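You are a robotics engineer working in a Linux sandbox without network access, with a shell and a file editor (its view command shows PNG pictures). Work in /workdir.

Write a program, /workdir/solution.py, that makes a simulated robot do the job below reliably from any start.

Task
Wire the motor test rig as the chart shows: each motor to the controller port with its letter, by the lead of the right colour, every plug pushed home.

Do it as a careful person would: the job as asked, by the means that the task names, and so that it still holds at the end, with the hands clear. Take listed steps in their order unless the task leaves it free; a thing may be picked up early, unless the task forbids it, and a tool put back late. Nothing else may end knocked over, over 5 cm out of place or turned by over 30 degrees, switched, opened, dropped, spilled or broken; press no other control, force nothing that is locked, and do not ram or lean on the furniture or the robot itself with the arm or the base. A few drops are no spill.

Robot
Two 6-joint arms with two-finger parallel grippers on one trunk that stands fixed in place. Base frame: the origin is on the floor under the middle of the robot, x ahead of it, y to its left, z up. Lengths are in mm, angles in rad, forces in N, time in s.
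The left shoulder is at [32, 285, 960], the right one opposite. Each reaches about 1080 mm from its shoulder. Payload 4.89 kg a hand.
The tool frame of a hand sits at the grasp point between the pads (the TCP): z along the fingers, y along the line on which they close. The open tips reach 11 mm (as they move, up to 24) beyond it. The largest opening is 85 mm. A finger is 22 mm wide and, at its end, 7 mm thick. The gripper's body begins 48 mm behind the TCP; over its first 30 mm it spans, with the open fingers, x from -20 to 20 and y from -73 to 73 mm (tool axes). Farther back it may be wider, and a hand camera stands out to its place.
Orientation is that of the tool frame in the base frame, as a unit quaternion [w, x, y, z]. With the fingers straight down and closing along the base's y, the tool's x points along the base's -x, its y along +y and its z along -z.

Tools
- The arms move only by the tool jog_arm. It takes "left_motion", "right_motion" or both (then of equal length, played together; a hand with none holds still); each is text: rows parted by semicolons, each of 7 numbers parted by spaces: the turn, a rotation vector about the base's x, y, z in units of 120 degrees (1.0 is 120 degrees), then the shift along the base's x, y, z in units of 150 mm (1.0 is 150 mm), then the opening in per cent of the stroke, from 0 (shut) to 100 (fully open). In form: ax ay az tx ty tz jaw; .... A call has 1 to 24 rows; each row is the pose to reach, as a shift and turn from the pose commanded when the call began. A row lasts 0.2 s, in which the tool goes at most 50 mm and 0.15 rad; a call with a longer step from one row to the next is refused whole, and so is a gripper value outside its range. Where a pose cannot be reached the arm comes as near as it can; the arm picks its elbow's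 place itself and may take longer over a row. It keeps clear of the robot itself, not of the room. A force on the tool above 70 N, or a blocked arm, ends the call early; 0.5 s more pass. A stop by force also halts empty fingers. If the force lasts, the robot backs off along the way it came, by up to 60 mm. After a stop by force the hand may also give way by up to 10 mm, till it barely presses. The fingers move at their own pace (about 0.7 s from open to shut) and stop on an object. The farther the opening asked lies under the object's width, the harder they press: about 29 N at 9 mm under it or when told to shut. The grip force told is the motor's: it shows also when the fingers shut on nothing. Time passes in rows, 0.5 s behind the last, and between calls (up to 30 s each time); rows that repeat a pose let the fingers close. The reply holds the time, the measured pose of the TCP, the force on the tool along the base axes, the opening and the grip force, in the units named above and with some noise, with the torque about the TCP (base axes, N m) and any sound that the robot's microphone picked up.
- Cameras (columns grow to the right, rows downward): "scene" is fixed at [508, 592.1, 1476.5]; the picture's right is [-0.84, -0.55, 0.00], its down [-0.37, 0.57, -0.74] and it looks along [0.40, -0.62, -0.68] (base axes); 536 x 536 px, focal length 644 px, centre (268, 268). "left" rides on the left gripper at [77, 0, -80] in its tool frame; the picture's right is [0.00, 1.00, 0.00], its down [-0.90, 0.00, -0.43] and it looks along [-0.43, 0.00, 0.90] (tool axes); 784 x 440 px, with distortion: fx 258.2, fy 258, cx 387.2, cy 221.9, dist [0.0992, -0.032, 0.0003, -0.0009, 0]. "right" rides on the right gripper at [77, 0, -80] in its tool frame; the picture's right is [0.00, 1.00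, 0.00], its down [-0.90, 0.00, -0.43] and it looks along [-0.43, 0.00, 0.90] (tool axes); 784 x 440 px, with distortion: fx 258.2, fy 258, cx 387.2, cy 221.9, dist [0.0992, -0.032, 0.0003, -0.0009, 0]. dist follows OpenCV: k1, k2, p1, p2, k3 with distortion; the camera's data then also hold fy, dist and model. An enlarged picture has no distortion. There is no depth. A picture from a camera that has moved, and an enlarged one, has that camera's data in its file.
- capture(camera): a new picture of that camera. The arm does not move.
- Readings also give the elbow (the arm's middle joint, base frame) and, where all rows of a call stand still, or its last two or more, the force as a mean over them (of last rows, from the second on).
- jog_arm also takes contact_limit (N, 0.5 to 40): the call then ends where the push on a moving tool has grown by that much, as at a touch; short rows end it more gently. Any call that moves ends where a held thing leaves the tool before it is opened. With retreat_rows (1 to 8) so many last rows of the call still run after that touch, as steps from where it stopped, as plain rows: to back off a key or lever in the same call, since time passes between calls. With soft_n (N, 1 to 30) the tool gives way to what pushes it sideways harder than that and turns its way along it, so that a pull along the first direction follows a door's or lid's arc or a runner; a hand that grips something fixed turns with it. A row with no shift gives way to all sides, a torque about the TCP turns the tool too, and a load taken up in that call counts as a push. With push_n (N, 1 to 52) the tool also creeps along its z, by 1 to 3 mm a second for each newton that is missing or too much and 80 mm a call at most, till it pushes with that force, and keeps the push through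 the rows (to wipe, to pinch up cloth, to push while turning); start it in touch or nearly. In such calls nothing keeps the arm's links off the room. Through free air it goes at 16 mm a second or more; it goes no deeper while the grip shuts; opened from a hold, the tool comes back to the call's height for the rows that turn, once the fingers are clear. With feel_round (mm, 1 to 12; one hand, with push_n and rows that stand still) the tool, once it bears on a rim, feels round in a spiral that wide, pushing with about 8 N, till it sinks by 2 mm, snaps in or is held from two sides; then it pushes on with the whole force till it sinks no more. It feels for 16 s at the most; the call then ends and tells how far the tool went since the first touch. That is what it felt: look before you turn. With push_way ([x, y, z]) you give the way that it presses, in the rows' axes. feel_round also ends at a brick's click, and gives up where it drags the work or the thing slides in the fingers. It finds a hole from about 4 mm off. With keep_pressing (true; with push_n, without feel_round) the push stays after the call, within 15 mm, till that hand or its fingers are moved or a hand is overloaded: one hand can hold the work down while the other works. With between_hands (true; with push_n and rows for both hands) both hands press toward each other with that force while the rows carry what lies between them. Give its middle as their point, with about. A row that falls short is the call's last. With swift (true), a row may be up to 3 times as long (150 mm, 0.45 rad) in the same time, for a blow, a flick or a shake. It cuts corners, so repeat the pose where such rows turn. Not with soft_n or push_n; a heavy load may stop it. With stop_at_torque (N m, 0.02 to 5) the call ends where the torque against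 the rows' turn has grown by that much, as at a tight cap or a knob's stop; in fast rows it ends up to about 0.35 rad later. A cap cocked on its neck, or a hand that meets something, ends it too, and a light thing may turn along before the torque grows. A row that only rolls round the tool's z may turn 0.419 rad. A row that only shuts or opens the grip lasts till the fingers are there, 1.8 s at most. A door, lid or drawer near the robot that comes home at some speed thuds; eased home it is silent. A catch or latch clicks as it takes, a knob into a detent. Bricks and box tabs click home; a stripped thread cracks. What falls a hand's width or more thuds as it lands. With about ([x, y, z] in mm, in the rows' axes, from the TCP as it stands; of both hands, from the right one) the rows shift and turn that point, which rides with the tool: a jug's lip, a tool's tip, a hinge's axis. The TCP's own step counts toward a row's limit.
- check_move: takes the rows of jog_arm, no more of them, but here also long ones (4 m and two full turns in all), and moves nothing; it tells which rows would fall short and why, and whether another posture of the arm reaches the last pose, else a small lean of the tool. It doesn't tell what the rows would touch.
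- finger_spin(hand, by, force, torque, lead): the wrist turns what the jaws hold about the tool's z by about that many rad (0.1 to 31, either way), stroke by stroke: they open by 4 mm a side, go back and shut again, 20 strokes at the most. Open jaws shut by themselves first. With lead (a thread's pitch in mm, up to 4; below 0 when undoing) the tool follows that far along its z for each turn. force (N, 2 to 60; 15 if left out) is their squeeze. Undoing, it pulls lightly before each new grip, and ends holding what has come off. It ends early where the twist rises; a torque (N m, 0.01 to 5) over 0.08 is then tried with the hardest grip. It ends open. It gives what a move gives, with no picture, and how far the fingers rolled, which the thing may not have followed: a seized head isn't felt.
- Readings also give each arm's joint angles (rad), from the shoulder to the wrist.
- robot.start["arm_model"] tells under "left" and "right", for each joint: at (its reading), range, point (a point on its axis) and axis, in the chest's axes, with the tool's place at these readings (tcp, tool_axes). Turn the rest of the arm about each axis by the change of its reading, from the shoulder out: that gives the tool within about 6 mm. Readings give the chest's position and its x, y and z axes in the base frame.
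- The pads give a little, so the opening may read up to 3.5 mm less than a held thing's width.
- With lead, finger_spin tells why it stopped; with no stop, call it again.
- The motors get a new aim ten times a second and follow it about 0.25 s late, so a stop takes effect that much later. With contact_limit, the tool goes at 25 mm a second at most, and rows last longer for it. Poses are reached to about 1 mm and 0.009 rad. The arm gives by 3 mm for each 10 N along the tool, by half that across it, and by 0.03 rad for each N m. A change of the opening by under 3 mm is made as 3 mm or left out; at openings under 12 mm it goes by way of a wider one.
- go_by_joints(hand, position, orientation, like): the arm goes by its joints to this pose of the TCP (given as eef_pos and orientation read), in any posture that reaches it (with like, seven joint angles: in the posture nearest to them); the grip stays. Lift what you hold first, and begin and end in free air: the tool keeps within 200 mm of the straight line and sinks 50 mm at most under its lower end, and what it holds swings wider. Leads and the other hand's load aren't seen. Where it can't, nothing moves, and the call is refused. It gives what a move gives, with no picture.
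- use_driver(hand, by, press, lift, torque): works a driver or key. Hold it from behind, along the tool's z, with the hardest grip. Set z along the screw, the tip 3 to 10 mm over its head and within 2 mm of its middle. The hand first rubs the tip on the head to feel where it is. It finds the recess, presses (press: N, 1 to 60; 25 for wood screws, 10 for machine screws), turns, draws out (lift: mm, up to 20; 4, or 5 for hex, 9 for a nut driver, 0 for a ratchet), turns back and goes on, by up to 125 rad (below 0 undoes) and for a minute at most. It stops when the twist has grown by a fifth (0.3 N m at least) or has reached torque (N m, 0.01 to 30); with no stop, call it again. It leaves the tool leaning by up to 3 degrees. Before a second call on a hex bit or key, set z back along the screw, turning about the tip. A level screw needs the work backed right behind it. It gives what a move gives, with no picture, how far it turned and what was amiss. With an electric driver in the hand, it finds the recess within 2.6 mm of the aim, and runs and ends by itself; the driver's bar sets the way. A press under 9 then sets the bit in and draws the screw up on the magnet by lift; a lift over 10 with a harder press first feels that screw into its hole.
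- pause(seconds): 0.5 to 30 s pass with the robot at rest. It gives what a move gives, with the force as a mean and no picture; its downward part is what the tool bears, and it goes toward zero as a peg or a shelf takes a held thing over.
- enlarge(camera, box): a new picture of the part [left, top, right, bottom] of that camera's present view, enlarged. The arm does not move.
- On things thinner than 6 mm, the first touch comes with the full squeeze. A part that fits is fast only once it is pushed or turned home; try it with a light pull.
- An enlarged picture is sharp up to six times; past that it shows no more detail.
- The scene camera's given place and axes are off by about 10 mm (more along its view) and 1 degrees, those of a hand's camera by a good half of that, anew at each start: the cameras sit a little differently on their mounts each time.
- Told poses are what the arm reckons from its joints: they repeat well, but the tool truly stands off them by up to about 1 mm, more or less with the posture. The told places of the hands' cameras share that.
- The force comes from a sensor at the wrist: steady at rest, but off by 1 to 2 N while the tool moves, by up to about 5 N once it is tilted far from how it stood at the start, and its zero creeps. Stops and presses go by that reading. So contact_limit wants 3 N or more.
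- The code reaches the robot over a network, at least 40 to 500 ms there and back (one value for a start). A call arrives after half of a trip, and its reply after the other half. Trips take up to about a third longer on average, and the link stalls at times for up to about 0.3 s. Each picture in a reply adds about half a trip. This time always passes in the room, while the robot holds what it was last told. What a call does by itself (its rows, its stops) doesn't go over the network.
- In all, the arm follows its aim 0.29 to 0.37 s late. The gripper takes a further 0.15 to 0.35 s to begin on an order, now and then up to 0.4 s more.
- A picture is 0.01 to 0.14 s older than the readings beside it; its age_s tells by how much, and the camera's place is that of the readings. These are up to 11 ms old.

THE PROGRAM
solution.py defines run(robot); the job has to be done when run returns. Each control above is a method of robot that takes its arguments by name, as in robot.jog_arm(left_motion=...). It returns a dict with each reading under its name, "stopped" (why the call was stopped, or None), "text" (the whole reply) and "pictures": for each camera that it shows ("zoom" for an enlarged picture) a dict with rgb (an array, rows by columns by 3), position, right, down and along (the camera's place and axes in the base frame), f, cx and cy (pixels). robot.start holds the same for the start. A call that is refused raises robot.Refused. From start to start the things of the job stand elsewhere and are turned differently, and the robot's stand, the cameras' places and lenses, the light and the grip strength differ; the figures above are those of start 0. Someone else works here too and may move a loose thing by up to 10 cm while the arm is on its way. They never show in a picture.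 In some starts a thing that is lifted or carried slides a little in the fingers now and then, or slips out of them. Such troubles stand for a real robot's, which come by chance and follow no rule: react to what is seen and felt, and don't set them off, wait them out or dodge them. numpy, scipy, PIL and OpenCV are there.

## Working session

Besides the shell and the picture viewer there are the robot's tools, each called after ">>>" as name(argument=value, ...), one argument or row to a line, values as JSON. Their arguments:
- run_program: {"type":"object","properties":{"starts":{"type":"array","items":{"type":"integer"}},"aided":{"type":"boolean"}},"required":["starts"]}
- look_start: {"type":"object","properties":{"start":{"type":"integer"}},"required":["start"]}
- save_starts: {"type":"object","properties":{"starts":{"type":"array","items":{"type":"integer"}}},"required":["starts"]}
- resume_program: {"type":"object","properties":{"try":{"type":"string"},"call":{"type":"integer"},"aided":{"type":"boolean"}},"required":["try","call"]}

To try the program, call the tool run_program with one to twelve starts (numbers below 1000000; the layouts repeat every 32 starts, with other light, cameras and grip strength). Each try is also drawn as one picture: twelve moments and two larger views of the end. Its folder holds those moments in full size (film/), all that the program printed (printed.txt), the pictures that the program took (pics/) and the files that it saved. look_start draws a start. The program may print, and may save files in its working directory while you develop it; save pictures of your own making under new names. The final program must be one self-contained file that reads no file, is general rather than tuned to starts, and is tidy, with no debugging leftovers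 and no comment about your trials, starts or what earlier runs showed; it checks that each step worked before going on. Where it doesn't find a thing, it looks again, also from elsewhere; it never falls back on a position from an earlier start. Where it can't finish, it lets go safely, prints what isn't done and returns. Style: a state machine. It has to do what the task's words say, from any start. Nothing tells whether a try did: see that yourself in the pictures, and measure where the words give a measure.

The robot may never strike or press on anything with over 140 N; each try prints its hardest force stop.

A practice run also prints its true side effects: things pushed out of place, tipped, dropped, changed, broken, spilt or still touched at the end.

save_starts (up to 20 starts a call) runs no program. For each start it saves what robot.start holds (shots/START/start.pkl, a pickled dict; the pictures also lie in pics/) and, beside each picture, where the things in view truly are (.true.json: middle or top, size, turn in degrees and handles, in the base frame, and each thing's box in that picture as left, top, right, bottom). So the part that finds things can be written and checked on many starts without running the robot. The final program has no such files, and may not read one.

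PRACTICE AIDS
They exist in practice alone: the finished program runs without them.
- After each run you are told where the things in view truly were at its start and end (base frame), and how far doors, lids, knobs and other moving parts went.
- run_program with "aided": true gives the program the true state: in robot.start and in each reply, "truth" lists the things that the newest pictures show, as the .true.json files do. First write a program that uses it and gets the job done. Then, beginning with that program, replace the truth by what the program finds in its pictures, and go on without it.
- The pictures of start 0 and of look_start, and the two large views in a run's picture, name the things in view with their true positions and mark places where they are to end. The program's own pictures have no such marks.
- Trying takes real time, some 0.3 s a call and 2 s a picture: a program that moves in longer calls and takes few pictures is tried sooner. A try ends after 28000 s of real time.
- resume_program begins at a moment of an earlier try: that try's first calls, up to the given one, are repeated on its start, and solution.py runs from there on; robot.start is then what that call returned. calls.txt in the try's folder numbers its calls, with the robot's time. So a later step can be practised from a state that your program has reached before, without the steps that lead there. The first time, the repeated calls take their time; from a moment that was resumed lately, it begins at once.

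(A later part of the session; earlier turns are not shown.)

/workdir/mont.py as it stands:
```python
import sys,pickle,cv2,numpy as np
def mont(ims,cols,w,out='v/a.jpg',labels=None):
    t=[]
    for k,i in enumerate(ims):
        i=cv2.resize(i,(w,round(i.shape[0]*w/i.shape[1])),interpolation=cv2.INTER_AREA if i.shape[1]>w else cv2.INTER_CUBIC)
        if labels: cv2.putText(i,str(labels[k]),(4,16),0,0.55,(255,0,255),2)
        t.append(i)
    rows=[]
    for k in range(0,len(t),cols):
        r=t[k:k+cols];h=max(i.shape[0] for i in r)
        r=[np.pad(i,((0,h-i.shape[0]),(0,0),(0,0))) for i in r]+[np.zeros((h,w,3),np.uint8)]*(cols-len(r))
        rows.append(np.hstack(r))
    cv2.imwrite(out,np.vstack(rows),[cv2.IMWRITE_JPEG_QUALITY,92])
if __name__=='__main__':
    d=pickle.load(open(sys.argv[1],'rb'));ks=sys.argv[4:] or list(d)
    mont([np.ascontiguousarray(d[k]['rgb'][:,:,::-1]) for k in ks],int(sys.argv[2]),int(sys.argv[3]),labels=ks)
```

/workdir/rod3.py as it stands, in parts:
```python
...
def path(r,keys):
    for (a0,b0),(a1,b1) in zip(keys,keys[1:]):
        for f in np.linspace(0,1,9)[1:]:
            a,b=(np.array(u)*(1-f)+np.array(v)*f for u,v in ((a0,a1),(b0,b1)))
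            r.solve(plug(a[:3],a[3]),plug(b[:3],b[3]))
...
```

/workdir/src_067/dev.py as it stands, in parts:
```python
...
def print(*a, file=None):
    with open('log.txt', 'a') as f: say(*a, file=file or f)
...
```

>>> run_program(
  starts=[155,156,157,158,159,172,173,174,192,197,200,207],
)

```text
start 155: the program ran to its end; ended at 946 s after 483 calls; force stops 0; side effects: none; picture: runs/068_start155/film.png
truly, at the start (base frame, mm): red lead middle [707.0, 151.0, 752.0]; red plug middle [799.0, 159.0, 755.0], turned 14.0 degrees; red plug middle [796.0, 126.0, 755.0], turned -36.0 degrees; green lead middle [858.0, 108.0, 753.0]; green plug middle [953.0, 121.0, 755.0], turned -14.0 degrees; green plug middle [940.0, 89.0, 755.0], turned -30.0 degrees; blue lead middle [871.0, 48.0, 752.0]; blue plug middle [962.0, 33.0, 755.0], turned -24.0 degrees; blue plug middle [951.0, 1.0, 755.0], turned -14.0 degrees; yellow lead middle [801.0, -22.0, 752.0]; yellow plug middle [889.0, -55.0, 755.0], turned -27.0 degrees; yellow plug middle [871.0, -84.0, 755.0], turned -33.0 degrees; white lead middle [809.0, -142.0, 752.0]; white plug middle [900.0, -122.0, 755.0], turned -5.0 degrees; white plug middle [901.0, -156.0, 755.0], turned 8.0 degrees
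truly, at the end (base frame, mm): red lead middle [804.0, 335.0, 866.0]; red plug middle [841.0, 353.0, 822.0], turned 106.0 degrees; red plug middle [763.0, 404.0, 798.0], turned -75.0 degrees; green lead middle [811.0, 271.0, 857.0]; green plug middle [773.0, 370.0, 798.0], turned -75.0 degrees; green plug middle [873.0, 243.0, 822.0], turned -76.0 degrees; blue lead middle [770.0, 399.0, 888.0]; blue plug middle [809.0, 462.0, 822.0], turned 108.0 degrees; blue plug middle [783.0, 336.0, 798.0], turned 108.0 degrees; yellow lead middle [804.0, 293.0, 894.0]; yellow plug middle [857.0, 298.0, 822.0], turned 105.0 degrees; yellow plug middle [793.0, 301.0, 798.0], turned 107.0 degrees; white lead middle [784.0, 338.0, 882.0]; white plug middle [803.0, 267.0, 798.0], turned -72.0 degrees; white plug middle [825.0, 407.0, 822.0], turned -72.0 degrees; motor test rig middle [818.0, 346.0, 783.0], turned -74.0 degrees

start 156: the program ran to its end; ended at 1000 s after 503 calls; force stops 0; side effects: none; picture: runs/068_start156/film.png
truly, at the start (base frame, mm): red lead middle [806.0, 43.0, 752.0]; red plug middle [891.0, 6.0, 755.0], turned -43.0 degrees; red plug middle [872.0, -23.0, 755.0], turned 149.0 degrees; green lead middle [722.0, -80.0, 752.0]; green plug middle [813.0, -58.0, 755.0], turned -3.0 degrees; green plug middle [815.0, -91.0, 755.0], turned 10.0 degrees; blue lead middle [844.0, -177.0, 753.0]; blue plug middle [929.0, -139.0, 755.0], turned -5.0 degrees; blue plug middle [932.0, -156.0, 755.0], turned -154.0 degrees; yellow lead middle [865.0, -206.0, 754.0]; yellow plug middle [962.0, -215.0, 755.0], turned -89.0 degrees; yellow plug middle [934.0, -272.0, 755.0], turned -148.0 degrees; white lead middle [727.0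, -291.0, 752.0]; white plug middle [816.0, -261.0, 755.0], turned 2.0 degrees; white plug middle [821.0, -295.0, 755.0], turned 15.0 degrees; motor test rig middle [768.0, 200.0, 784.0], turned -93.0 degrees
truly, at the end (base frame, mm): red lead middle [739.0, 217.0, 882.0]; red plug middle [791.0, 203.0, 823.0], turned 87.0 degrees; red plug middle [734.0, 278.0, 798.0], turned 88.0 degrees; green lead middle [735.0, 165.0, 885.0]; green plug middle [784.0, 90.0, 822.0], turned 85.0 degrees; green plug middle [732.0, 242.0, 798.0], turned 86.0 degrees; blue lead middle [762.0, 256.0, 891.0]; blue plug middle [797.0, 317.0, 822.0], turned 87.0 degrees; blue plug middle [730.0, 207.0, 798.0], turned -93.0 degrees; yellow lead middle [738.0, 157.0, 896.0]; yellow plug middle [787.0, 147.0, 822.0], turned 87.0 degrees; yellow plug middle [729.0, 171.0, 798.0], turned 87.0 degrees; white lead middle [735.0, 203.0, 883.0]; white plug middle [727.0, 135.0, 798.0], turned -94.0 degrees; white plug middle [794.0, 260.0, 822.0], turned -92.0 degrees; motor test rig middle [766.0, 205.0, 783.0], turned -93.0 degrees

start 157: the program ran to its end; ended at 941 s after 466 calls; force stops 0; side effects: none; picture: runs/068_start157/film.png
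truly, at the start (base frame, mm): red lead middle [870.0, -22.0, 752.0]; red plug middle [963.0, -21.0, 755.0], turned -8.0 degrees; red plug middle [958.0, -55.0, 755.0], turned 5.0 degrees; green lead middle [845.0, -88.0, 752.0]; green plug middle [939.0, -95.0, 755.0], turned -22.0 degrees; green plug middle [930.0, -128.0, 755.0], turned -9.0 degrees; blue lead middle [804.0, -161.0, 752.0]; blue plug middle [890.0, -196.0, 755.0], turned -33.0 degrees; blue plug middle [872.0, -225.0, 755.0], turned -30.0 degrees; yellow lead middle [854.0, -260.0, 752.0]; yellow plug middle [947.0, -254.0, 755.0], turned -3.0 degrees; yellow plug middle [943.0, -288.0, 755.0], turned -9.0 degrees; white lead middle [766.0, -328.0, 752.0]; white plug middle [860.0, -324.0, 755.0], turned -14.0 degrees; white plug middle [855.0, -358.0, 755.0], turned -1.0 degrees; motor test rig middle [851.0, 177.0, 783.0], turned -89.0 degrees
truly, at the end (base frame, mm): red lead middle [835.0, 169.0, 867.0]; red plug middle [875.0, 177.0, 822.0], turned 91.0 degrees; red plug middle [814.0, 248.0, 798.0], turned -90.0 degrees; green lead middle [826.0, 144.0, 882.0]; green plug middle [877.0, 64.0, 822.0], turned 90.0 degrees; green plug middle [814.0, 212.0, 798.0], turned 90.0 degrees; blue lead middle [844.0, 228.0, 893.0]; blue plug middle [873.0, 291.0, 822.0], turned 91.0 degrees; blue plug middle [815.0, 176.0, 798.0], turned -89.0 degrees; yellow lead middle [855.0, 83.0, 848.0]; yellow plug middle [876.0, 120.0, 822.0], turned 93.0 degrees; yellow plug middle [816.0, 140.0, 798.0], turned -91.0 degrees; white lead middle [823.0, 171.0, 887.0]; white plug middle [874.0, 234.0, 822.0], turned 92.0 degrees; white plug middle [816.0, 104.0, 798.0], turned 90.0 degrees; motor test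 rig middle [851.0, 177.0, 783.0], turned -89.0 degrees

start 158: the program ran to its end; ended at 958 s after 453 calls; force stops 0; side effects: none; picture: runs/068_start158/film.png
truly, at the start (base frame, mm): red lead middle [824.0, 6.0, 752.0]; red plug middle [914.0, -19.0, 755.0], turned -29.0 degrees; red plug middle [899.0, -49.0, 755.0], turned -51.0 degrees; green lead middle [902.0, -69.0, 752.0]; green plug middle [981.0, -17.0, 755.0], turned 20.0 degrees; green plug middle [981.0, -51.0, 755.0], turned -22.0 degrees; blue lead middle [935.0, -168.0, 752.0]; blue plug middle [1018.0, -141.0, 755.0], turned 25.0 degrees; blue plug middle [1030.0, -173.0, 755.0], turned 16.0 degrees; yellow lead middle [861.0, -205.0, 752.0]; yellow plug middle [954.0, -201.0, 755.0], turned -2.0 degrees; yellow plug middle [949.0, -235.0, 755.0], turned -6.0 degrees; white lead middle [996.0, -314.0, 753.0]; white plug middle [1073.0, -261.0, 755.0], turned 13.0 degrees; white plug middle [1087.0, -292.0, 755.0], turned -156.0 degrees
truly, at the end (base frame, mm): red lead middle [827.0, 213.0, 885.0]; red plug middle [880.0, 190.0, 822.0], turned 84.0 degrees; red plug middle [827.0, 267.0, 798.0], turned 85.0 degrees; green lead middle [831.0, 154.0, 829.0]; green plug middle [869.0, 76.0, 822.0], turned 82.0 degrees; green plug middle [824.0, 231.0, 798.0], turned 86.0 degrees; blue lead middle [846.0, 240.0, 886.0]; blue plug middle [891.0, 303.0, 822.0], turned 84.0 degrees; blue plug middle [820.0, 195.0, 798.0], turned -96.0 degrees; yellow lead middle [846.0, 98.0, 853.0]; yellow plug middle [874.0, 133.0, 822.0], turned 86.0 degrees; yellow plug middle [816.0, 159.0, 798.0], turned -97.0 degrees; white lead middle [823.0, 193.0, 883.0];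 white plug middle [813.0, 124.0, 798.0], turned -95.0 degrees; white plug middle [885.0, 246.0, 822.0], turned -95.0 degrees; motor test rig middle [856.0, 192.0, 783.0], turned -96.0 degrees
truly, parts that move: laptop lid turns from 0 (shut) to 115 (open) degrees: -0 at the start, -0 to -0 on the way, -0 at the end

start 159: the program ran to its end; ended at 936 s after 476 calls; force stops 0; side effects: none; picture: runs/068_start159/film.png
truly, at the start (base frame, mm): red lead middle [787.0, -84.0, 752.0]; red plug middle [875.0, -53.0, 755.0], turned 6.0 degrees; red plug middle [880.0, -87.0, 755.0], turned -5.0 degrees; green lead middle [853.0, -117.0, 752.0]; green plug middle [942.0, -85.0, 755.0], turned 16.0 degrees; green plug middle [944.0, -119.0, 755.0], turned 2.0 degrees; blue lead middle [829.0, -215.0, 752.0]; blue plug middle [915.0, -179.0, 755.0], turned 13.0 degrees; blue plug middle [922.0, -212.0, 755.0], turned 16.0 degrees; yellow lead middle [942.0, -316.0, 752.0]; yellow plug middle [1015.0, -254.0, 755.0], turned 33.0 degrees; yellow plug middle [1029.0, -287.0, 755.0], turned 57.0 degrees; white lead middle [880.0, -377.0, 755.0]; white plug middle [951.0, -316.0, 755.0], turned -152.0 degrees; white plug middle [969.0, -348.0, 755.0], turned -151.0 degrees; motor test rig middle [811.0, 171.0, 783.0], turned -80.0 degrees
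truly, at the end (base frame, mm): red lead middle [785.0, 184.0, 890.0]; red plug middle [835.0, 175.0, 822.0], turned 100.0 degrees; red plug middle [763.0, 235.0, 798.0], turned 101.0 degrees; green lead middle [787.0, 103.0, 858.0]; green plug middle [855.0, 63.0, 822.0], turned 99.0 degrees; green plug middle [769.0, 200.0, 798.0], turned 99.0 degrees; blue lead middle [767.0, 229.0, 885.0]; blue plug middle [776.0, 165.0, 798.0], turned -79.0 degrees; blue plug middle [815.0, 288.0, 822.0], turned -80.0 degrees; yellow lead middle [791.0, 145.0, 891.0]; yellow plug middle [782.0, 129.0, 798.0], turned -80.0 degrees; yellow plug middle [845.0, 120.0, 822.0], turned -81.0 degrees; white lead middle [783.0, 183.0, 875.0]; white plug middle [788.0, 94.0, 798.0], turned -79.0 degrees; white plug middle [825.0, 232.0, 822.0], turned -80.0 degrees; motor test rig middle [811.0, 171.0, 783.0], turned -80.0 degrees
let_hang: something slipped in the left fingers

start 172: the program ran to its end; ended at 828 s after 457 calls; force stops 0; side effects: none; picture: runs/068_start172/film.png
truly, at the start (base frame, mm): red lead middle [850.0, 58.0, 752.0]; red plug middle [943.0, 52.0, 755.0], turned -17.0 degrees; red plug middle [934.0, 19.0, 755.0], turned 0.0 degrees; green lead middle [878.0, -13.0, 752.0]; green plug middle [971.0, -24.0, 755.0], turned -24.0 degrees; green plug middle [961.0, -54.0, 755.0], turned -16.0 degrees; blue lead middle [820.0, -72.0, 753.0]; blue plug middle [910.0, -86.0, 755.0], turned 161.0 degrees; blue plug middle [904.0, -114.0, 755.0], turned -1.0 degrees; yellow lead middle [945.0, -84.0, 752.0]; yellow plug middle [1038.0, -86.0, 755.0], turned -12.0 degrees; yellow plug middle [1032.0, -119.0, 755.0], turned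 -22.0 degrees; white lead middle [864.0, -259.0, 753.0]; white plug middle [944.0, -213.0, 755.0], turned -65.0 degrees; white plug middle [957.0, -244.0, 755.0], turned -131.0 degrees; motor test rig middle [830.0, 272.0, 783.0], turned -102.0 degrees
truly, at the end (base frame, mm): red lead middle [810.0, 266.0, 845.0]; red plug middle [854.0, 267.0, 822.0], turned 76.0 degrees; red plug middle [809.0, 349.0, 798.0], turned -103.0 degrees; green lead middle [789.0, 224.0, 873.0]; green plug middle [831.0, 155.0, 822.0], turned 76.0 degrees; green plug middle [802.0, 314.0, 798.0], turned 79.0 degrees; blue lead middle [809.0, 341.0, 885.0]; blue plug middle [795.0, 279.0, 798.0], turned -101.0 degrees; blue plug middle [876.0, 379.0, 822.0], turned -100.0 degrees; yellow lead middle [813.0, 179.0, 855.0]; yellow plug middle [842.0, 211.0, 822.0], turned 80.0 degrees; yellow plug middle [788.0, 244.0, 798.0], turned -103.0 degrees; white lead middle [799.0, 282.0, 882.0]; white plug middle [865.0, 323.0, 822.0], turned 79.0 degrees; white plug middle [780.0, 209.0, 798.0], turned 79.0 degrees; motor test rig middle [830.0, 272.0, 783.0], turned -102.0 degrees
truly, parts that move: laptop lid turns from 0 (shut) to 115 (open) degrees: -0 at the start, -0 to -0 on the way, -0 at the end

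start 173: the program ran to its end; ended at 1046 s after 479 calls; force stops 0; side effects: none; picture: runs/068_start173/film.png
truly, at the start (base frame, mm): red lead middle [933.0, 142.0, 752.0]; red plug middle [1026.0, 148.0, 755.0], turned -6.0 degrees; red plug middle [1022.0, 114.0, 755.0], turned 8.0 degrees; green lead middle [932.0, 48.0, 752.0]; green plug middle [1021.0, 78.0, 755.0], turned 1.0 degrees; green plug middle [1026.0, 44.0, 755.0], turned 14.0 degrees; blue lead middle [798.0, -48.0, 752.0]; blue plug middle [890.0, -35.0, 755.0], turned -6.0 degrees; blue plug middle [889.0, -69.0, 755.0], turned 4.0 degrees; yellow lead middle [943.0, -106.0, 753.0]; yellow plug middle [1024.0, -61.0, 755.0], turned -162.0 degrees; yellow plug middle [1034.0, -93.0, 755.0], turned 167.0 degrees; white lead middle [848.0, -126.0, 752.0]; white plug middle [942.0, -122.0, 755.0], turned -11.0 degrees; white plug middle [937.0, -155.0, 755.0], turned 1.0 degrees; motor test rig middle [878.0, 337.0, 783.0], turned -86.0 degrees
truly, at the end (base frame, mm): red lead middle [848.0, 341.0, 878.0]; red plug middle [902.0, 339.0, 822.0], turned 93.0 degrees; red plug middle [837.0, 406.0, 799.0], turned 94.0 degrees; green lead middle [849.0, 287.0, 881.0]; green plug middle [910.0, 226.0, 822.0], turned 92.0 degrees; green plug middle [839.0, 370.0, 798.0], turned 93.0 degrees; blue lead middle [866.0, 389.0, 891.0]; blue plug middle [894.0, 453.0, 822.0], turned 94.0 degrees; blue plug middle [842.0, 335.0, 798.0], turned -85.0 degrees; yellow lead middle [857.0, 271.0, 893.0]; yellow plug middle [845.0, 299.0, 798.0], turned -87.0 degrees; yellow plug middle [907.0, 282.0, 822.0], turned -86.0 degrees; white lead middle [841.0, 334.0, 881.0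]; white plug middle [898.0, 396.0, 822.0], turned 96.0 degrees; white plug middle [847.0, 263.0, 798.0], turned 95.0 degrees; motor test rig middle [878.0, 337.0, 783.0], turned -86.0 degrees
pinch_second: the fingers did not close squarely on the red plug

start 174: the program ran to its end; ended at 1042 s after 556 calls; force stops 0; side effects: none; picture: runs/068_start174/film.png
truly, at the start (base frame, mm): red lead middle [793.0, 83.0, 752.0]; red plug middle [879.0, 49.0, 755.0], turned -57.0 degrees; red plug middle [861.0, 20.0, 755.0], turned -32.0 degrees; green lead middle [840.0, -70.0, 752.0]; green plug middle [927.0, -40.0, 755.0], turned 11.0 degrees; green plug middle [934.0, -73.0, 755.0], turned 13.0 degrees; blue lead middle [726.0, -126.0, 752.0]; blue plug middle [816.0, -101.0, 755.0], turned 26.0 degrees; blue plug middle [819.0, -135.0, 755.0], turned -4.0 degrees; yellow lead middle [838.0, -158.0, 752.0]; yellow plug middle [934.0, -157.0, 755.0], turned -18.0 degrees; yellow plug middle [918.0, -186.0, 755.0], turned -45.0 degrees; white lead middle [680.0, -283.0, 752.0]; white plug middle [750.0, -221.0, 755.0], turned 24.0 degrees; white plug middle [768.0, -250.0, 755.0], turned 37.0 degrees; motor test rig middle [763.0, 243.0, 784.0], turned -78.0 degrees
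truly, at the end (base frame, mm): red lead middle [753.0, 242.0, 863.0]; red plug middle [793.0, 257.0, 823.0], turned 103.0 degrees; red plug middle [718.0, 313.0, 798.0], turned -79.0 degrees; green lead middle [748.0, 210.0, 872.0]; green plug middle [818.0, 146.0, 822.0], turned 101.0 degrees; green plug middle [727.0, 279.0, 798.0], turned 102.0 degrees; blue lead middle [762.0, 298.0, 890.0]; blue plug middle [768.0, 368.0, 822.0], turned 103.0 degrees; blue plug middle [735.0, 243.0, 798.0], turned -77.0 degrees; yellow lead middle [789.0, 159.0, 850.0]; yellow plug middle [742.0, 208.0, 798.0], turned 101.0 degrees; yellow plug middle [806.0, 201.0, 822.0], turned -77.0 degrees; white lead middle [751.0, 233.0, 890.0]; white plug middle [780.0, 312.0, 822.0], turned 104.0 degrees; white plug middle [750.0, 173.0, 798.0], turned 102.0 degrees; motor test rig middle [769.0, 251.0, 783.0], turned -77.0 degrees
let_hang: something slipped in the left fingers

start 192: the program ran to its end; ended at 954 s after 509 calls; force stops 0; side effects: none; picture: runs/068_start192/film.png
truly, at the start (base frame, mm): red lead middle [849.0, 46.0, 752.0]; red plug middle [941.0, 54.0, 755.0], turned -6.0 degrees; red plug middle [938.0, 20.0, 755.0], turned -6.0 degrees; green lead middle [857.0, -32.0, 752.0]; green plug middle [943.0, -70.0, 755.0], turned -43.0 degrees; green plug middle [924.0, -98.0, 755.0], turned -25.0 degrees; blue lead middle [720.0, -131.0, 752.0]; blue plug middle [813.0, -136.0, 755.0], turned -3.0 degrees; blue plug middle [805.0, -169.0, 755.0], turned -13.0 degrees; yellow lead middle [786.0, -221.0, 752.0]; yellow plug middle [879.0, -209.0, 755.0], turned 1.0 degrees; yellow plug middle [877.0, -243.0, 755.0], turned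 -5.0 degrees; white lead middle [731.0, -297.0, 752.0]; white plug middle [822.0, -274.0, 755.0], turned 4.0 degrees; white plug middle [824.0, -307.0, 755.0], turned 2.0 degrees; motor test rig middle [799.0, 178.0, 784.0], turned -82.0 degrees
truly, at the end (base frame, mm): red lead middle [788.0, 174.0, 867.0]; red plug middle [826.0, 186.0, 822.0], turned 97.0 degrees; red plug middle [756.0, 249.0, 798.0], turned -83.0 degrees; green lead middle [781.0, 148.0, 882.0]; green plug middle [841.0, 73.0, 822.0], turned 97.0 degrees; green plug middle [762.0, 213.0, 798.0], turned 97.0 degrees; blue lead middle [771.0, 238.0, 891.0]; blue plug middle [810.0, 299.0, 822.0], turned 98.0 degrees; blue plug middle [766.0, 178.0, 798.0], turned 100.0 degrees; yellow lead middle [823.0, 89.0, 840.0]; yellow plug middle [834.0, 129.0, 822.0], turned 100.0 degrees; yellow plug middle [771.0, 142.0, 798.0], turned -84.0 degrees; white lead middle [770.0, 180.0, 885.0]; white plug middle [818.0, 242.0, 822.0], turned 98.0 degrees; white plug middle [776.0, 106.0, 798.0], turned 98.0 degrees; motor test rig middle [802.0, 183.0, 783.0], turned -82.0 degrees

start 197: the program ran to its end; ended at 1122 s after 527 calls; force stops 0; side effects: none; picture: runs/068_start197/film.png
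truly, at the start (base frame, mm): red lead middle [909.0, 151.0, 752.0]; red plug middle [1001.0, 140.0, 755.0], turned 120.0 degrees; red plug middle [991.0, 108.0, 755.0], turned -16.0 degrees; green lead middle [937.0, 18.0, 752.0]; green plug middle [1030.0, 27.0, 755.0], turned -11.0 degrees; green plug middle [1027.0, -7.0, 755.0], turned 2.0 degrees; blue lead middle [944.0, -100.0, 752.0]; blue plug middle [1035.0, -82.0, 755.0], turned 0.0 degrees; blue plug middle [1035.0, -116.0, 755.0], turned 4.0 degrees; yellow lead middle [820.0, -209.0, 752.0]; yellow plug middle [899.0, -159.0, 755.0], turned 21.0 degrees; yellow plug middle [911.0, -191.0, 755.0], turned 24.0 degrees; white lead middle [905.0, -249.0, 752.0]; white plug middle [992.0, -217.0, 755.0], turned -5.0 degrees; white plug middle [998.0, -250.0, 755.0], turned 15.0 degrees; motor test rig middle [854.0, 232.0, 784.0], turned -98.0 degrees
truly, at the end (base frame, mm): red lead middle [813.0, 265.0, 883.0]; red plug middle [871.0, 237.0, 822.0], turned 80.0 degrees; red plug middle [821.0, 316.0, 798.0], turned 81.0 degrees; green lead middle [812.0, 199.0, 884.0]; green plug middle [855.0, 124.0, 822.0], turned 80.0 degrees; green plug middle [816.0, 280.0, 798.0], turned 81.0 degrees; blue lead middle [820.0, 315.0, 881.0]; blue plug middle [887.0, 350.0, 822.0], turned 82.0 degrees; blue plug middle [811.0, 245.0, 798.0], turned 82.0 degrees; yellow lead middle [812.0, 189.0, 896.0]; yellow plug middle [806.0, 209.0, 798.0], turned -98.0 degrees; yellow plug middle [863.0, 180.0, 822.0], turned -98.0 degrees; white lead middle [814.0, 240.0, 886.0]; white plug middle [801.0, 174.0, 798.0], turned -98.0 degrees; white plug middle [879.0, 293.0, 822.0], turned -96.0 degrees; motor test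 rig middle [847.0, 240.0, 783.0], turned -98.0 degrees
truly, parts that move: laptop lid turns from 0 (shut) to 115 (open) degrees: -0 at the start, -0 to -0 on the way, -0 at the end
pinch_second: the green plug is not where it was seen

start 200: the program ran to its end; ended at 1514 s after 677 calls; force stops 0; side effects: mr red lead is still touched; picture: runs/068_start200/film.png
truly, at the start (base frame, mm): red lead middle [787.0, 115.0, 752.0]; red plug middle [875.0, 143.0, 755.0], turned 39.0 degrees; red plug middle [879.0, 110.0, 755.0], turned 11.0 degrees; green lead middle [752.0, -4.0, 752.0]; green plug middle [838.0, 32.0, 755.0], turned 5.0 degrees; green plug middle [845.0, -2.0, 755.0], turned 18.0 degrees; blue lead middle [850.0, -64.0, 752.0]; blue plug middle [942.0, -77.0, 755.0], turned -18.0 degrees; blue plug middle [931.0, -109.0, 755.0], turned -15.0 degrees; yellow lead middle [787.0, -125.0, 752.0]; yellow plug middle [876.0, -154.0, 755.0], turned -25.0 degrees; yellow plug middle [860.0, -184.0, 755.0], turned -30.0 degrees; white lead middle [820.0, -222.0, 752.0]; white plug middle [913.0, -219.0, 755.0], turned -15.0 degrees; white plug middle [908.0, -252.0, 755.0], turned -2.0 degrees; motor test rig middle [715.0, 235.0, 784.0], turned -80.0 degrees
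truly, at the end (base frame, mm): red lead middle [677.0, 235.0, 877.0]; red plug middle [739.0, 244.0, 822.0], turned 99.0 degrees; red plug middle [666.0, 302.0, 798.0], turned 101.0 degrees; green lead middle [682.0, 186.0, 865.0]; green plug middle [673.0, 267.0, 798.0], turned -78.0 degrees; green plug middle [762.0, 132.0, 822.0], turned -81.0 degrees; blue lead middle [683.0, 271.0, 849.0]; blue plug middle [717.0, 356.0, 822.0], turned 101.0 degrees; blue plug middle [674.0, 249.0, 797.0], turned 55.0 degrees; yellow lead middle [736.0, 148.0, 850.0]; yellow plug middle [751.0, 188.0, 822.0], turned 104.0 degrees; yellow plug middle [688.0, 197.0, 798.0], turned -80.0 degrees; white lead middle [668.0, 243.0, 867.0]; white plug middle [728.0, 300.0, 822.0], turned 104.0 degrees; white plug middle [694.0, 162.0, 798.0], turned 103.0 degrees; motor test rig middle [716.0, 239.0, 783.0], turned -79.0 degrees
truly, parts that move: laptop lid turns from 0 (shut) to 115 (open) degrees: -0 at the start, -0 to -0 on the way, -0 at the end
plug_port: the blue plug did not snap home
offer_loose: the blue lead is caught on something
take_second: could not find the blue plug
take_second: could not find the blue plug
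find_loose: could not find a loose blue plug
find_loose: could not find a loose blue plug
offer_loose: the arms have no pose for this step
inspect: there is no free way
stop: there is no free way
stop: there is no free way
stop: there is no free way
stop: there is no free way
stop: there is no free way
stop: there is no free way
stop: there is no free way
stop: there is no free way
stop: there is no free way
stop: there is no free way
stop: there is no free way
stop: there is no free way
stop: there is no free way
stop: there is no free way
stop: there is no free way
stop: there is no free way
stop: there is no free way
stop: there is no free way
stop: there is no free way
stop: there is no free way
stop: there is no free way
stop: there is no free way
stop: there is no free way
stop: there is no free way
stop: there is no free way
stop: there is no free way
stop: there is no free way
Not done: the blue lead is not in its port.

start 207: the program ran to its end; ended at 1122 s after 519 calls; force stops 0; side effects: none; picture: runs/068_start207/film.png
truly, at the start (base frame, mm): red lead middle [884.0, 34.0, 752.0]; red plug middle [971.0, 3.0, 755.0], turned -32.0 degrees; red plug middle [955.0, -27.0, 755.0], turned -35.0 degrees; green lead middle [843.0, -56.0, 752.0]; green plug middle [934.0, -77.0, 755.0], turned -31.0 degrees; green plug middle [920.0, -108.0, 755.0], turned -15.0 degrees; blue lead middle [970.0, -216.0, 752.0]; blue plug middle [1059.0, -189.0, 755.0], turned 10.0 degrees; blue plug middle [1062.0, -223.0, 755.0], turned 17.0 degrees; yellow lead middle [851.0, -232.0, 753.0]; yellow plug middle [931.0, -180.0, 755.0], turned 18.0 degrees; yellow plug middle [946.0, -228.0, 755.0], turned -165.0 degrees; white lead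 middle [755.0, -325.0, 752.0]; white plug middle [847.0, -314.0, 755.0], turned -10.0 degrees; white plug middle [845.0, -347.0, 755.0], turned 3.0 degrees; motor test rig middle [805.0, 152.0, 784.0], turned -104.0 degrees
truly, at the end (base frame, mm): red lead middle [773.0, 159.0, 869.0]; red plug middle [814.0, 155.0, 822.0], turned 76.0 degrees; red plug middle [773.0, 239.0, 798.0], turned -105.0 degrees; green lead middle [759.0, 136.0, 883.0]; green plug middle [786.0, 45.0, 822.0], turned 75.0 degrees; green plug middle [764.0, 205.0, 798.0], turned 74.0 degrees; blue lead middle [775.0, 232.0, 886.0]; blue plug middle [841.0, 266.0, 822.0], turned 78.0 degrees; blue plug middle [755.0, 170.0, 798.0], turned 77.0 degrees; yellow lead middle [755.0, 128.0, 895.0]; yellow plug middle [747.0, 135.0, 798.0], turned -103.0 degrees; yellow plug middle [800.0, 100.0, 822.0], turned -106.0 degrees; white lead middle [759.0, 171.0, 885.0]; white plug middle [827.0, 211.0, 822.0], turned 77.0 degrees; white plug middle [738.0, 100.0, 798.0], turned 76.0 degrees; motor test rig middle [790.0, 161.0, 783.0], turned -104.0 degrees
truly, parts that move: laptop lid turns from 0 (shut) to 115 (open) degrees: -0 at the start, -0 to -0 on the way, -0 at the end
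```

```bash
cd /workdir; cp solution.py solution_068.py; ls runs/068_start200 runs/068_start200/film; ls runs/068_start200/pics | wc -l; ls runs/068_start200/pics | tail -5; wc -l runs/068_start200/calls.txt; sed -n '480,560p' runs/068_start200/calls.txt | cut -c1-150
```

```text
runs/068_start200:
calls.txt
film
film.png
pics
printed.txt
solution.py

runs/068_start200/film:
00_0s.png
01_51s.png
02_85s.png
03_138s.png
04_225s.png
05_353s.png
06_488s.png
07_675s.png
08_833s.png
09_1047s.png
10_1262s.png
11_1514s.png
312
706_zoom.png
708_zoom.json
708_zoom.png
711_zoom.json
711_zoom.png
677 runs/068_start200/calls.txt
480 882.7 s jog_arm
481 884.1 s jog_arm
482 885.4 s jog_arm
483 886.7 s jog_arm
484 888.0 s jog_arm
485 889.4 s jog_arm
486 891.1 s jog_arm
487 893.6 s jog_arm
488 899.1 s jog_arm
489 901.1 s jog_arm
490 903.2 s jog_arm
491 903.3 s enlarge
492 906.5 s jog_arm
493 906.6 s enlarge
494 908.7 s jog_arm
495 908.8 s enlarge
496 911.3 s jog_arm
497 912.6 s jog_arm
498 914.4 s jog_arm
499 916.1 s jog_arm
500 917.8 s jog_arm
501 921.1 s jog_arm
502 923.3 s jog_arm
503 923.3 s enlarge
504 925.3 s jog_arm
505 927.0 s jog_arm
506 927.1 s enlarge
507 928.6 s jog_arm
508 929.9 s jog_arm
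509 931.2 s jog_arm
510 932.6 s jog_arm
511 933.9 s jog_arm
512 935.2 s jog_arm
513 936.6 s jog_arm
514 938.3 s jog_arm
515 939.8 s jog_arm
516 941.5 s jog_arm
517 943.1 s jog_arm
518 944.5 s jog_arm
519 945.8 s jog_arm
520 947.1 s jog_arm
521 948.5 s jog_arm
522 949.5 s pause
523 951.2 s jog_arm
524 954.8 s jog_arm
525 966.7 s jog_arm
526 967.6 s jog_arm
527 968.5 s jog_arm
528 969.5 s jog_arm
529 993.9 s jog_arm
530 994.0 s enlarge
531 1001.2 s jog_arm
532 1001.3 s enlarge
533 1010.1 s jog_arm
534 1010.1 s enlarge
535 1020.0 s jog_arm
536 1020.0 s enlarge
537 1026.1 s jog_arm
538 1026.2 s enlarge
539 1035.0 s jog_arm
540 1035.1 s enlarge
541 1043.5 s jog_arm
542 1047.4 s jog_arm
543 1049.1 s jog_arm
544 1050.4 s jog_arm
545 1051.7 s jog_arm
546 1052.7 s pause
547 1053.7 s jog_arm
548 1054.6 s jog_arm
549 1056.9 s jog_arm
550 1061.1 s jog_arm
551 1063.8 s jog_arm
552 1070.8 s jog_arm
553 1070.8 s enlarge
554 1075.7 s jog_arm
555 1075.8 s enlarge
556 1079.1 s jog_arm
557 1079.2 s enlarge
558 1086.0 s jog_arm
559 1086.0 s enlarge
560 1095.5 s jog_arm
```

View /workdir/runs/068_start200/film.png

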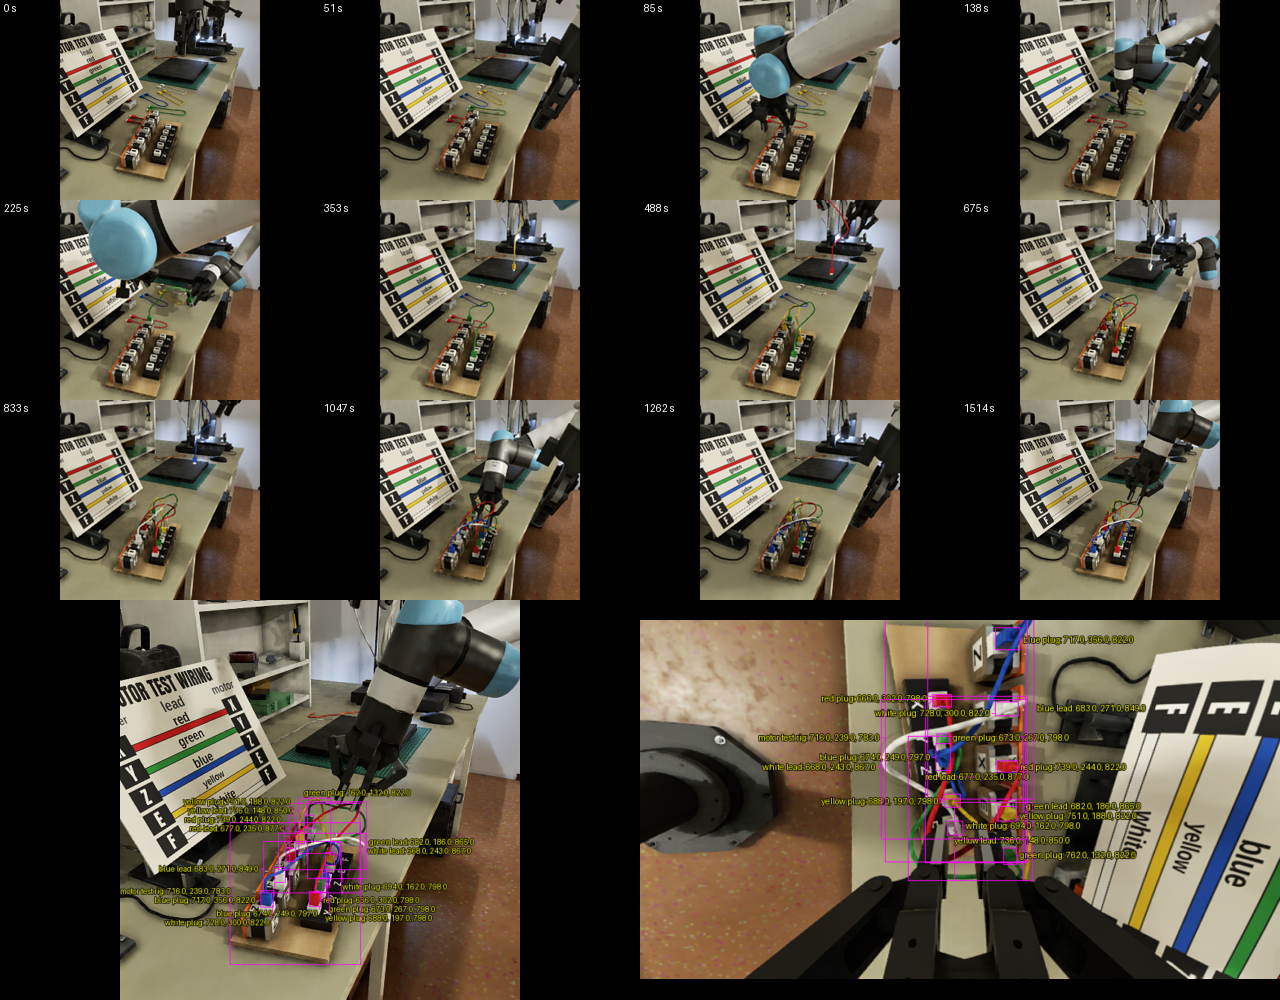

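```bash
cd /workdir; python3 - <<'E'
import glob,cv2,os,json
from mont import mont
calls=[l.split() for l in open('runs/068_start200/calls.txt')]
en=[c for c in calls if c[3]=='enlarge']
fs=sorted(glob.glob('runs/068_start200/pics/*_zoom.png'))
print(len(en),len(fs))
M={int(c[0]):f for c,f in zip(en,fs)}
print({k:os.path.basename(v)[:3] for k,v in M.items() if k>485})
ks=[495,503,506,530,532,534]
mont([cv2.imread(M[k]) for k in ks],2,784,labels=[str(k) for k in ks])
print(open(M[503].replace('.png','.json')).read())
E
```

```text
153 153
{491: '546', 493: '548', 495: '550', 503: '558', 506: '561', 530: '587', 532: '589', 534: '591', 536: '593', 538: '595', 540: '597', 553: '611', 555: '613', 557: '615', 559: '617', 561: '619', 567: '626', 569: '628', 571: '630', 573: '632', 575: '634', 584: '644', 586: '646', 588: '648', 599: '660', 601: '662', 603: '664', 605: '666', 607: '668', 609: '670', 611: '673', 618: '680', 620: '682', 622: '684', 625: '688', 627: '690', 629: '692', 643: '706', 645: '708', 648: '711'}
{"position": [515.4, 183.8, 913.8], "right": [-0.1741, 0.9847, -0.0001], "down": [0.5848, 0.1034, 0.8046], "along": [0.7923, 0.14, -0.5938], "f": 566.6, "cx": 344.9, "cy": 220.5, "age_s": 0.092}
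```

View /workdir/v/a.jpg

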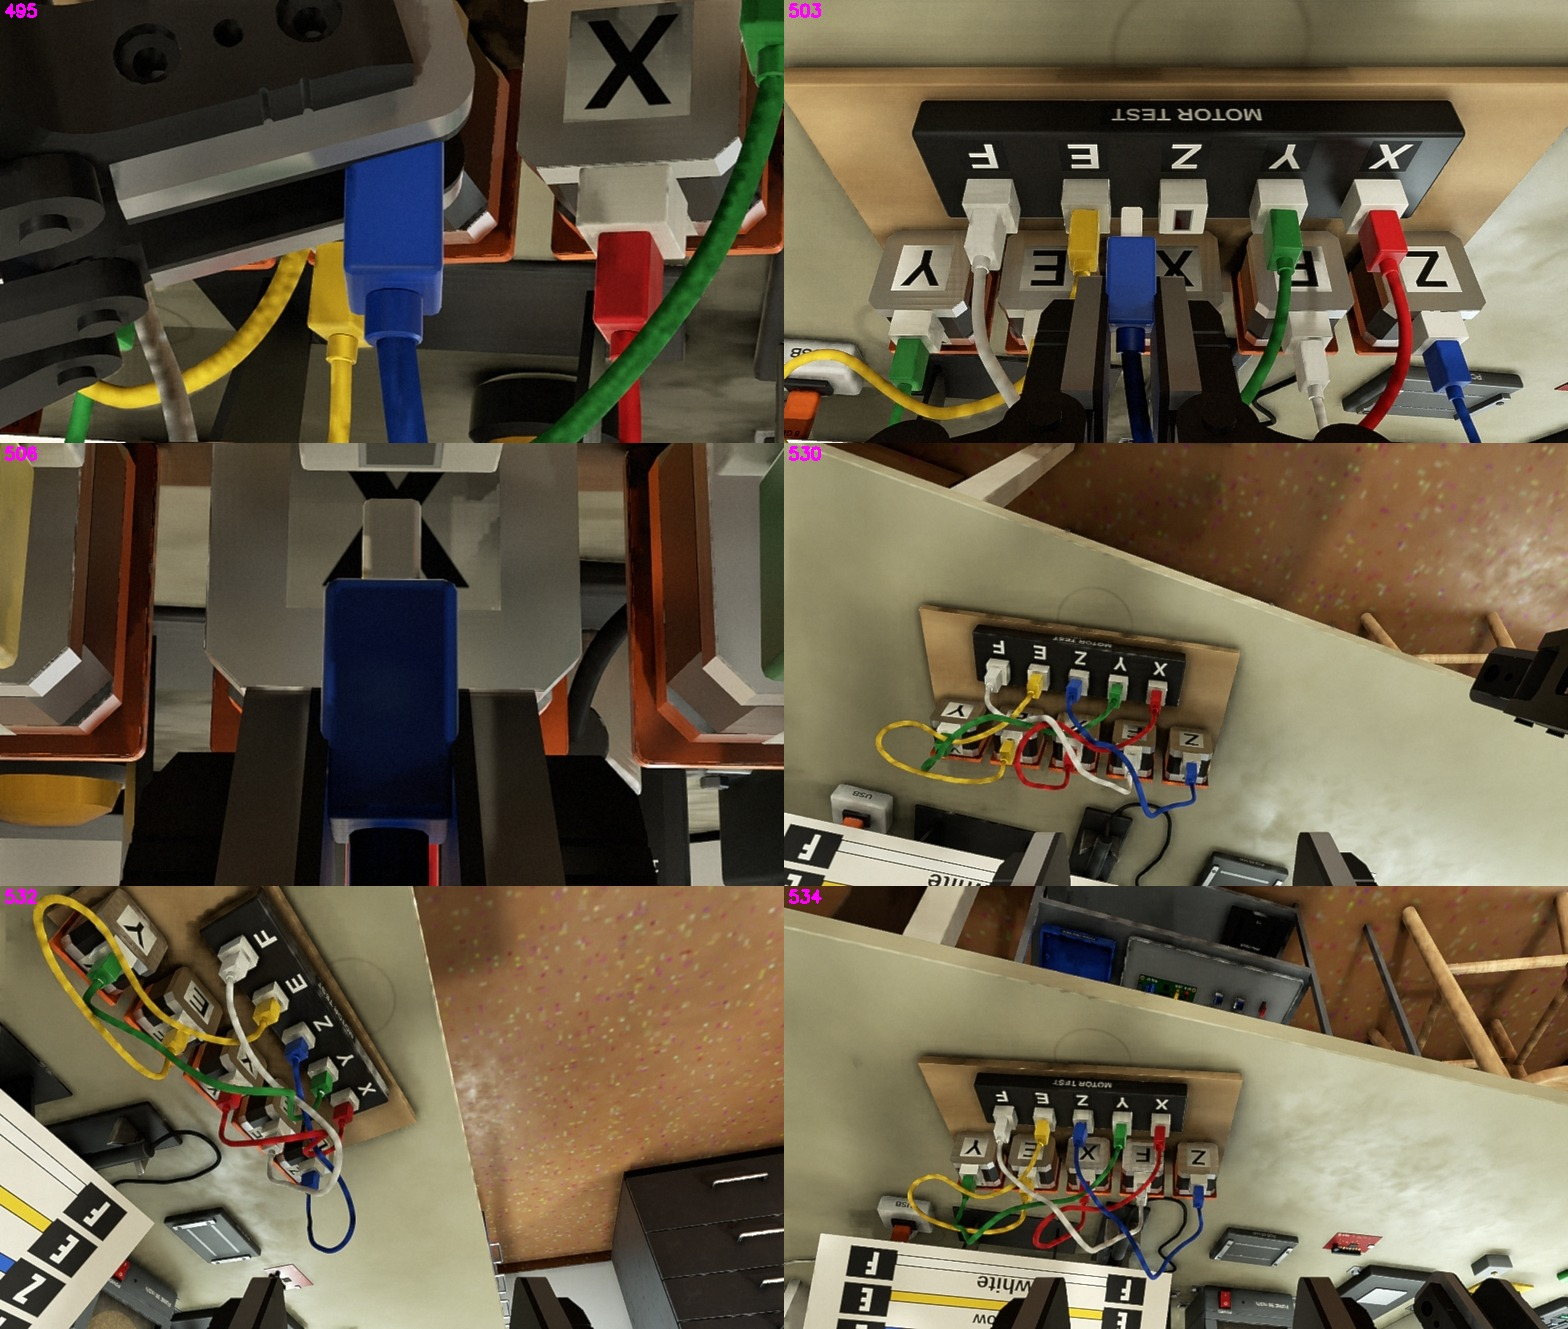

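```bash
cd /workdir; python3 - <<'E'
import cv2
from mont import mont
ks=['593','595','597','611','613','615']
mont([cv2.imread(f'runs/068_start200/pics/{k}_zoom.png') for k in ks],2,784,labels=ks)
E
ls runs/068_start200/pics | grep -v zoom | head; grep -h "^pushed" runs/06[56]_*/log.txt | awk '/snap/{print $2}' | sort -n | uniq -c
```

```text
000_left.json
000_left.png
000_right.json
000_right.png
000_scene.json
000_scene.png
      7 10
     24 12
    160 22
      1 28
     44 30
      2 38
```

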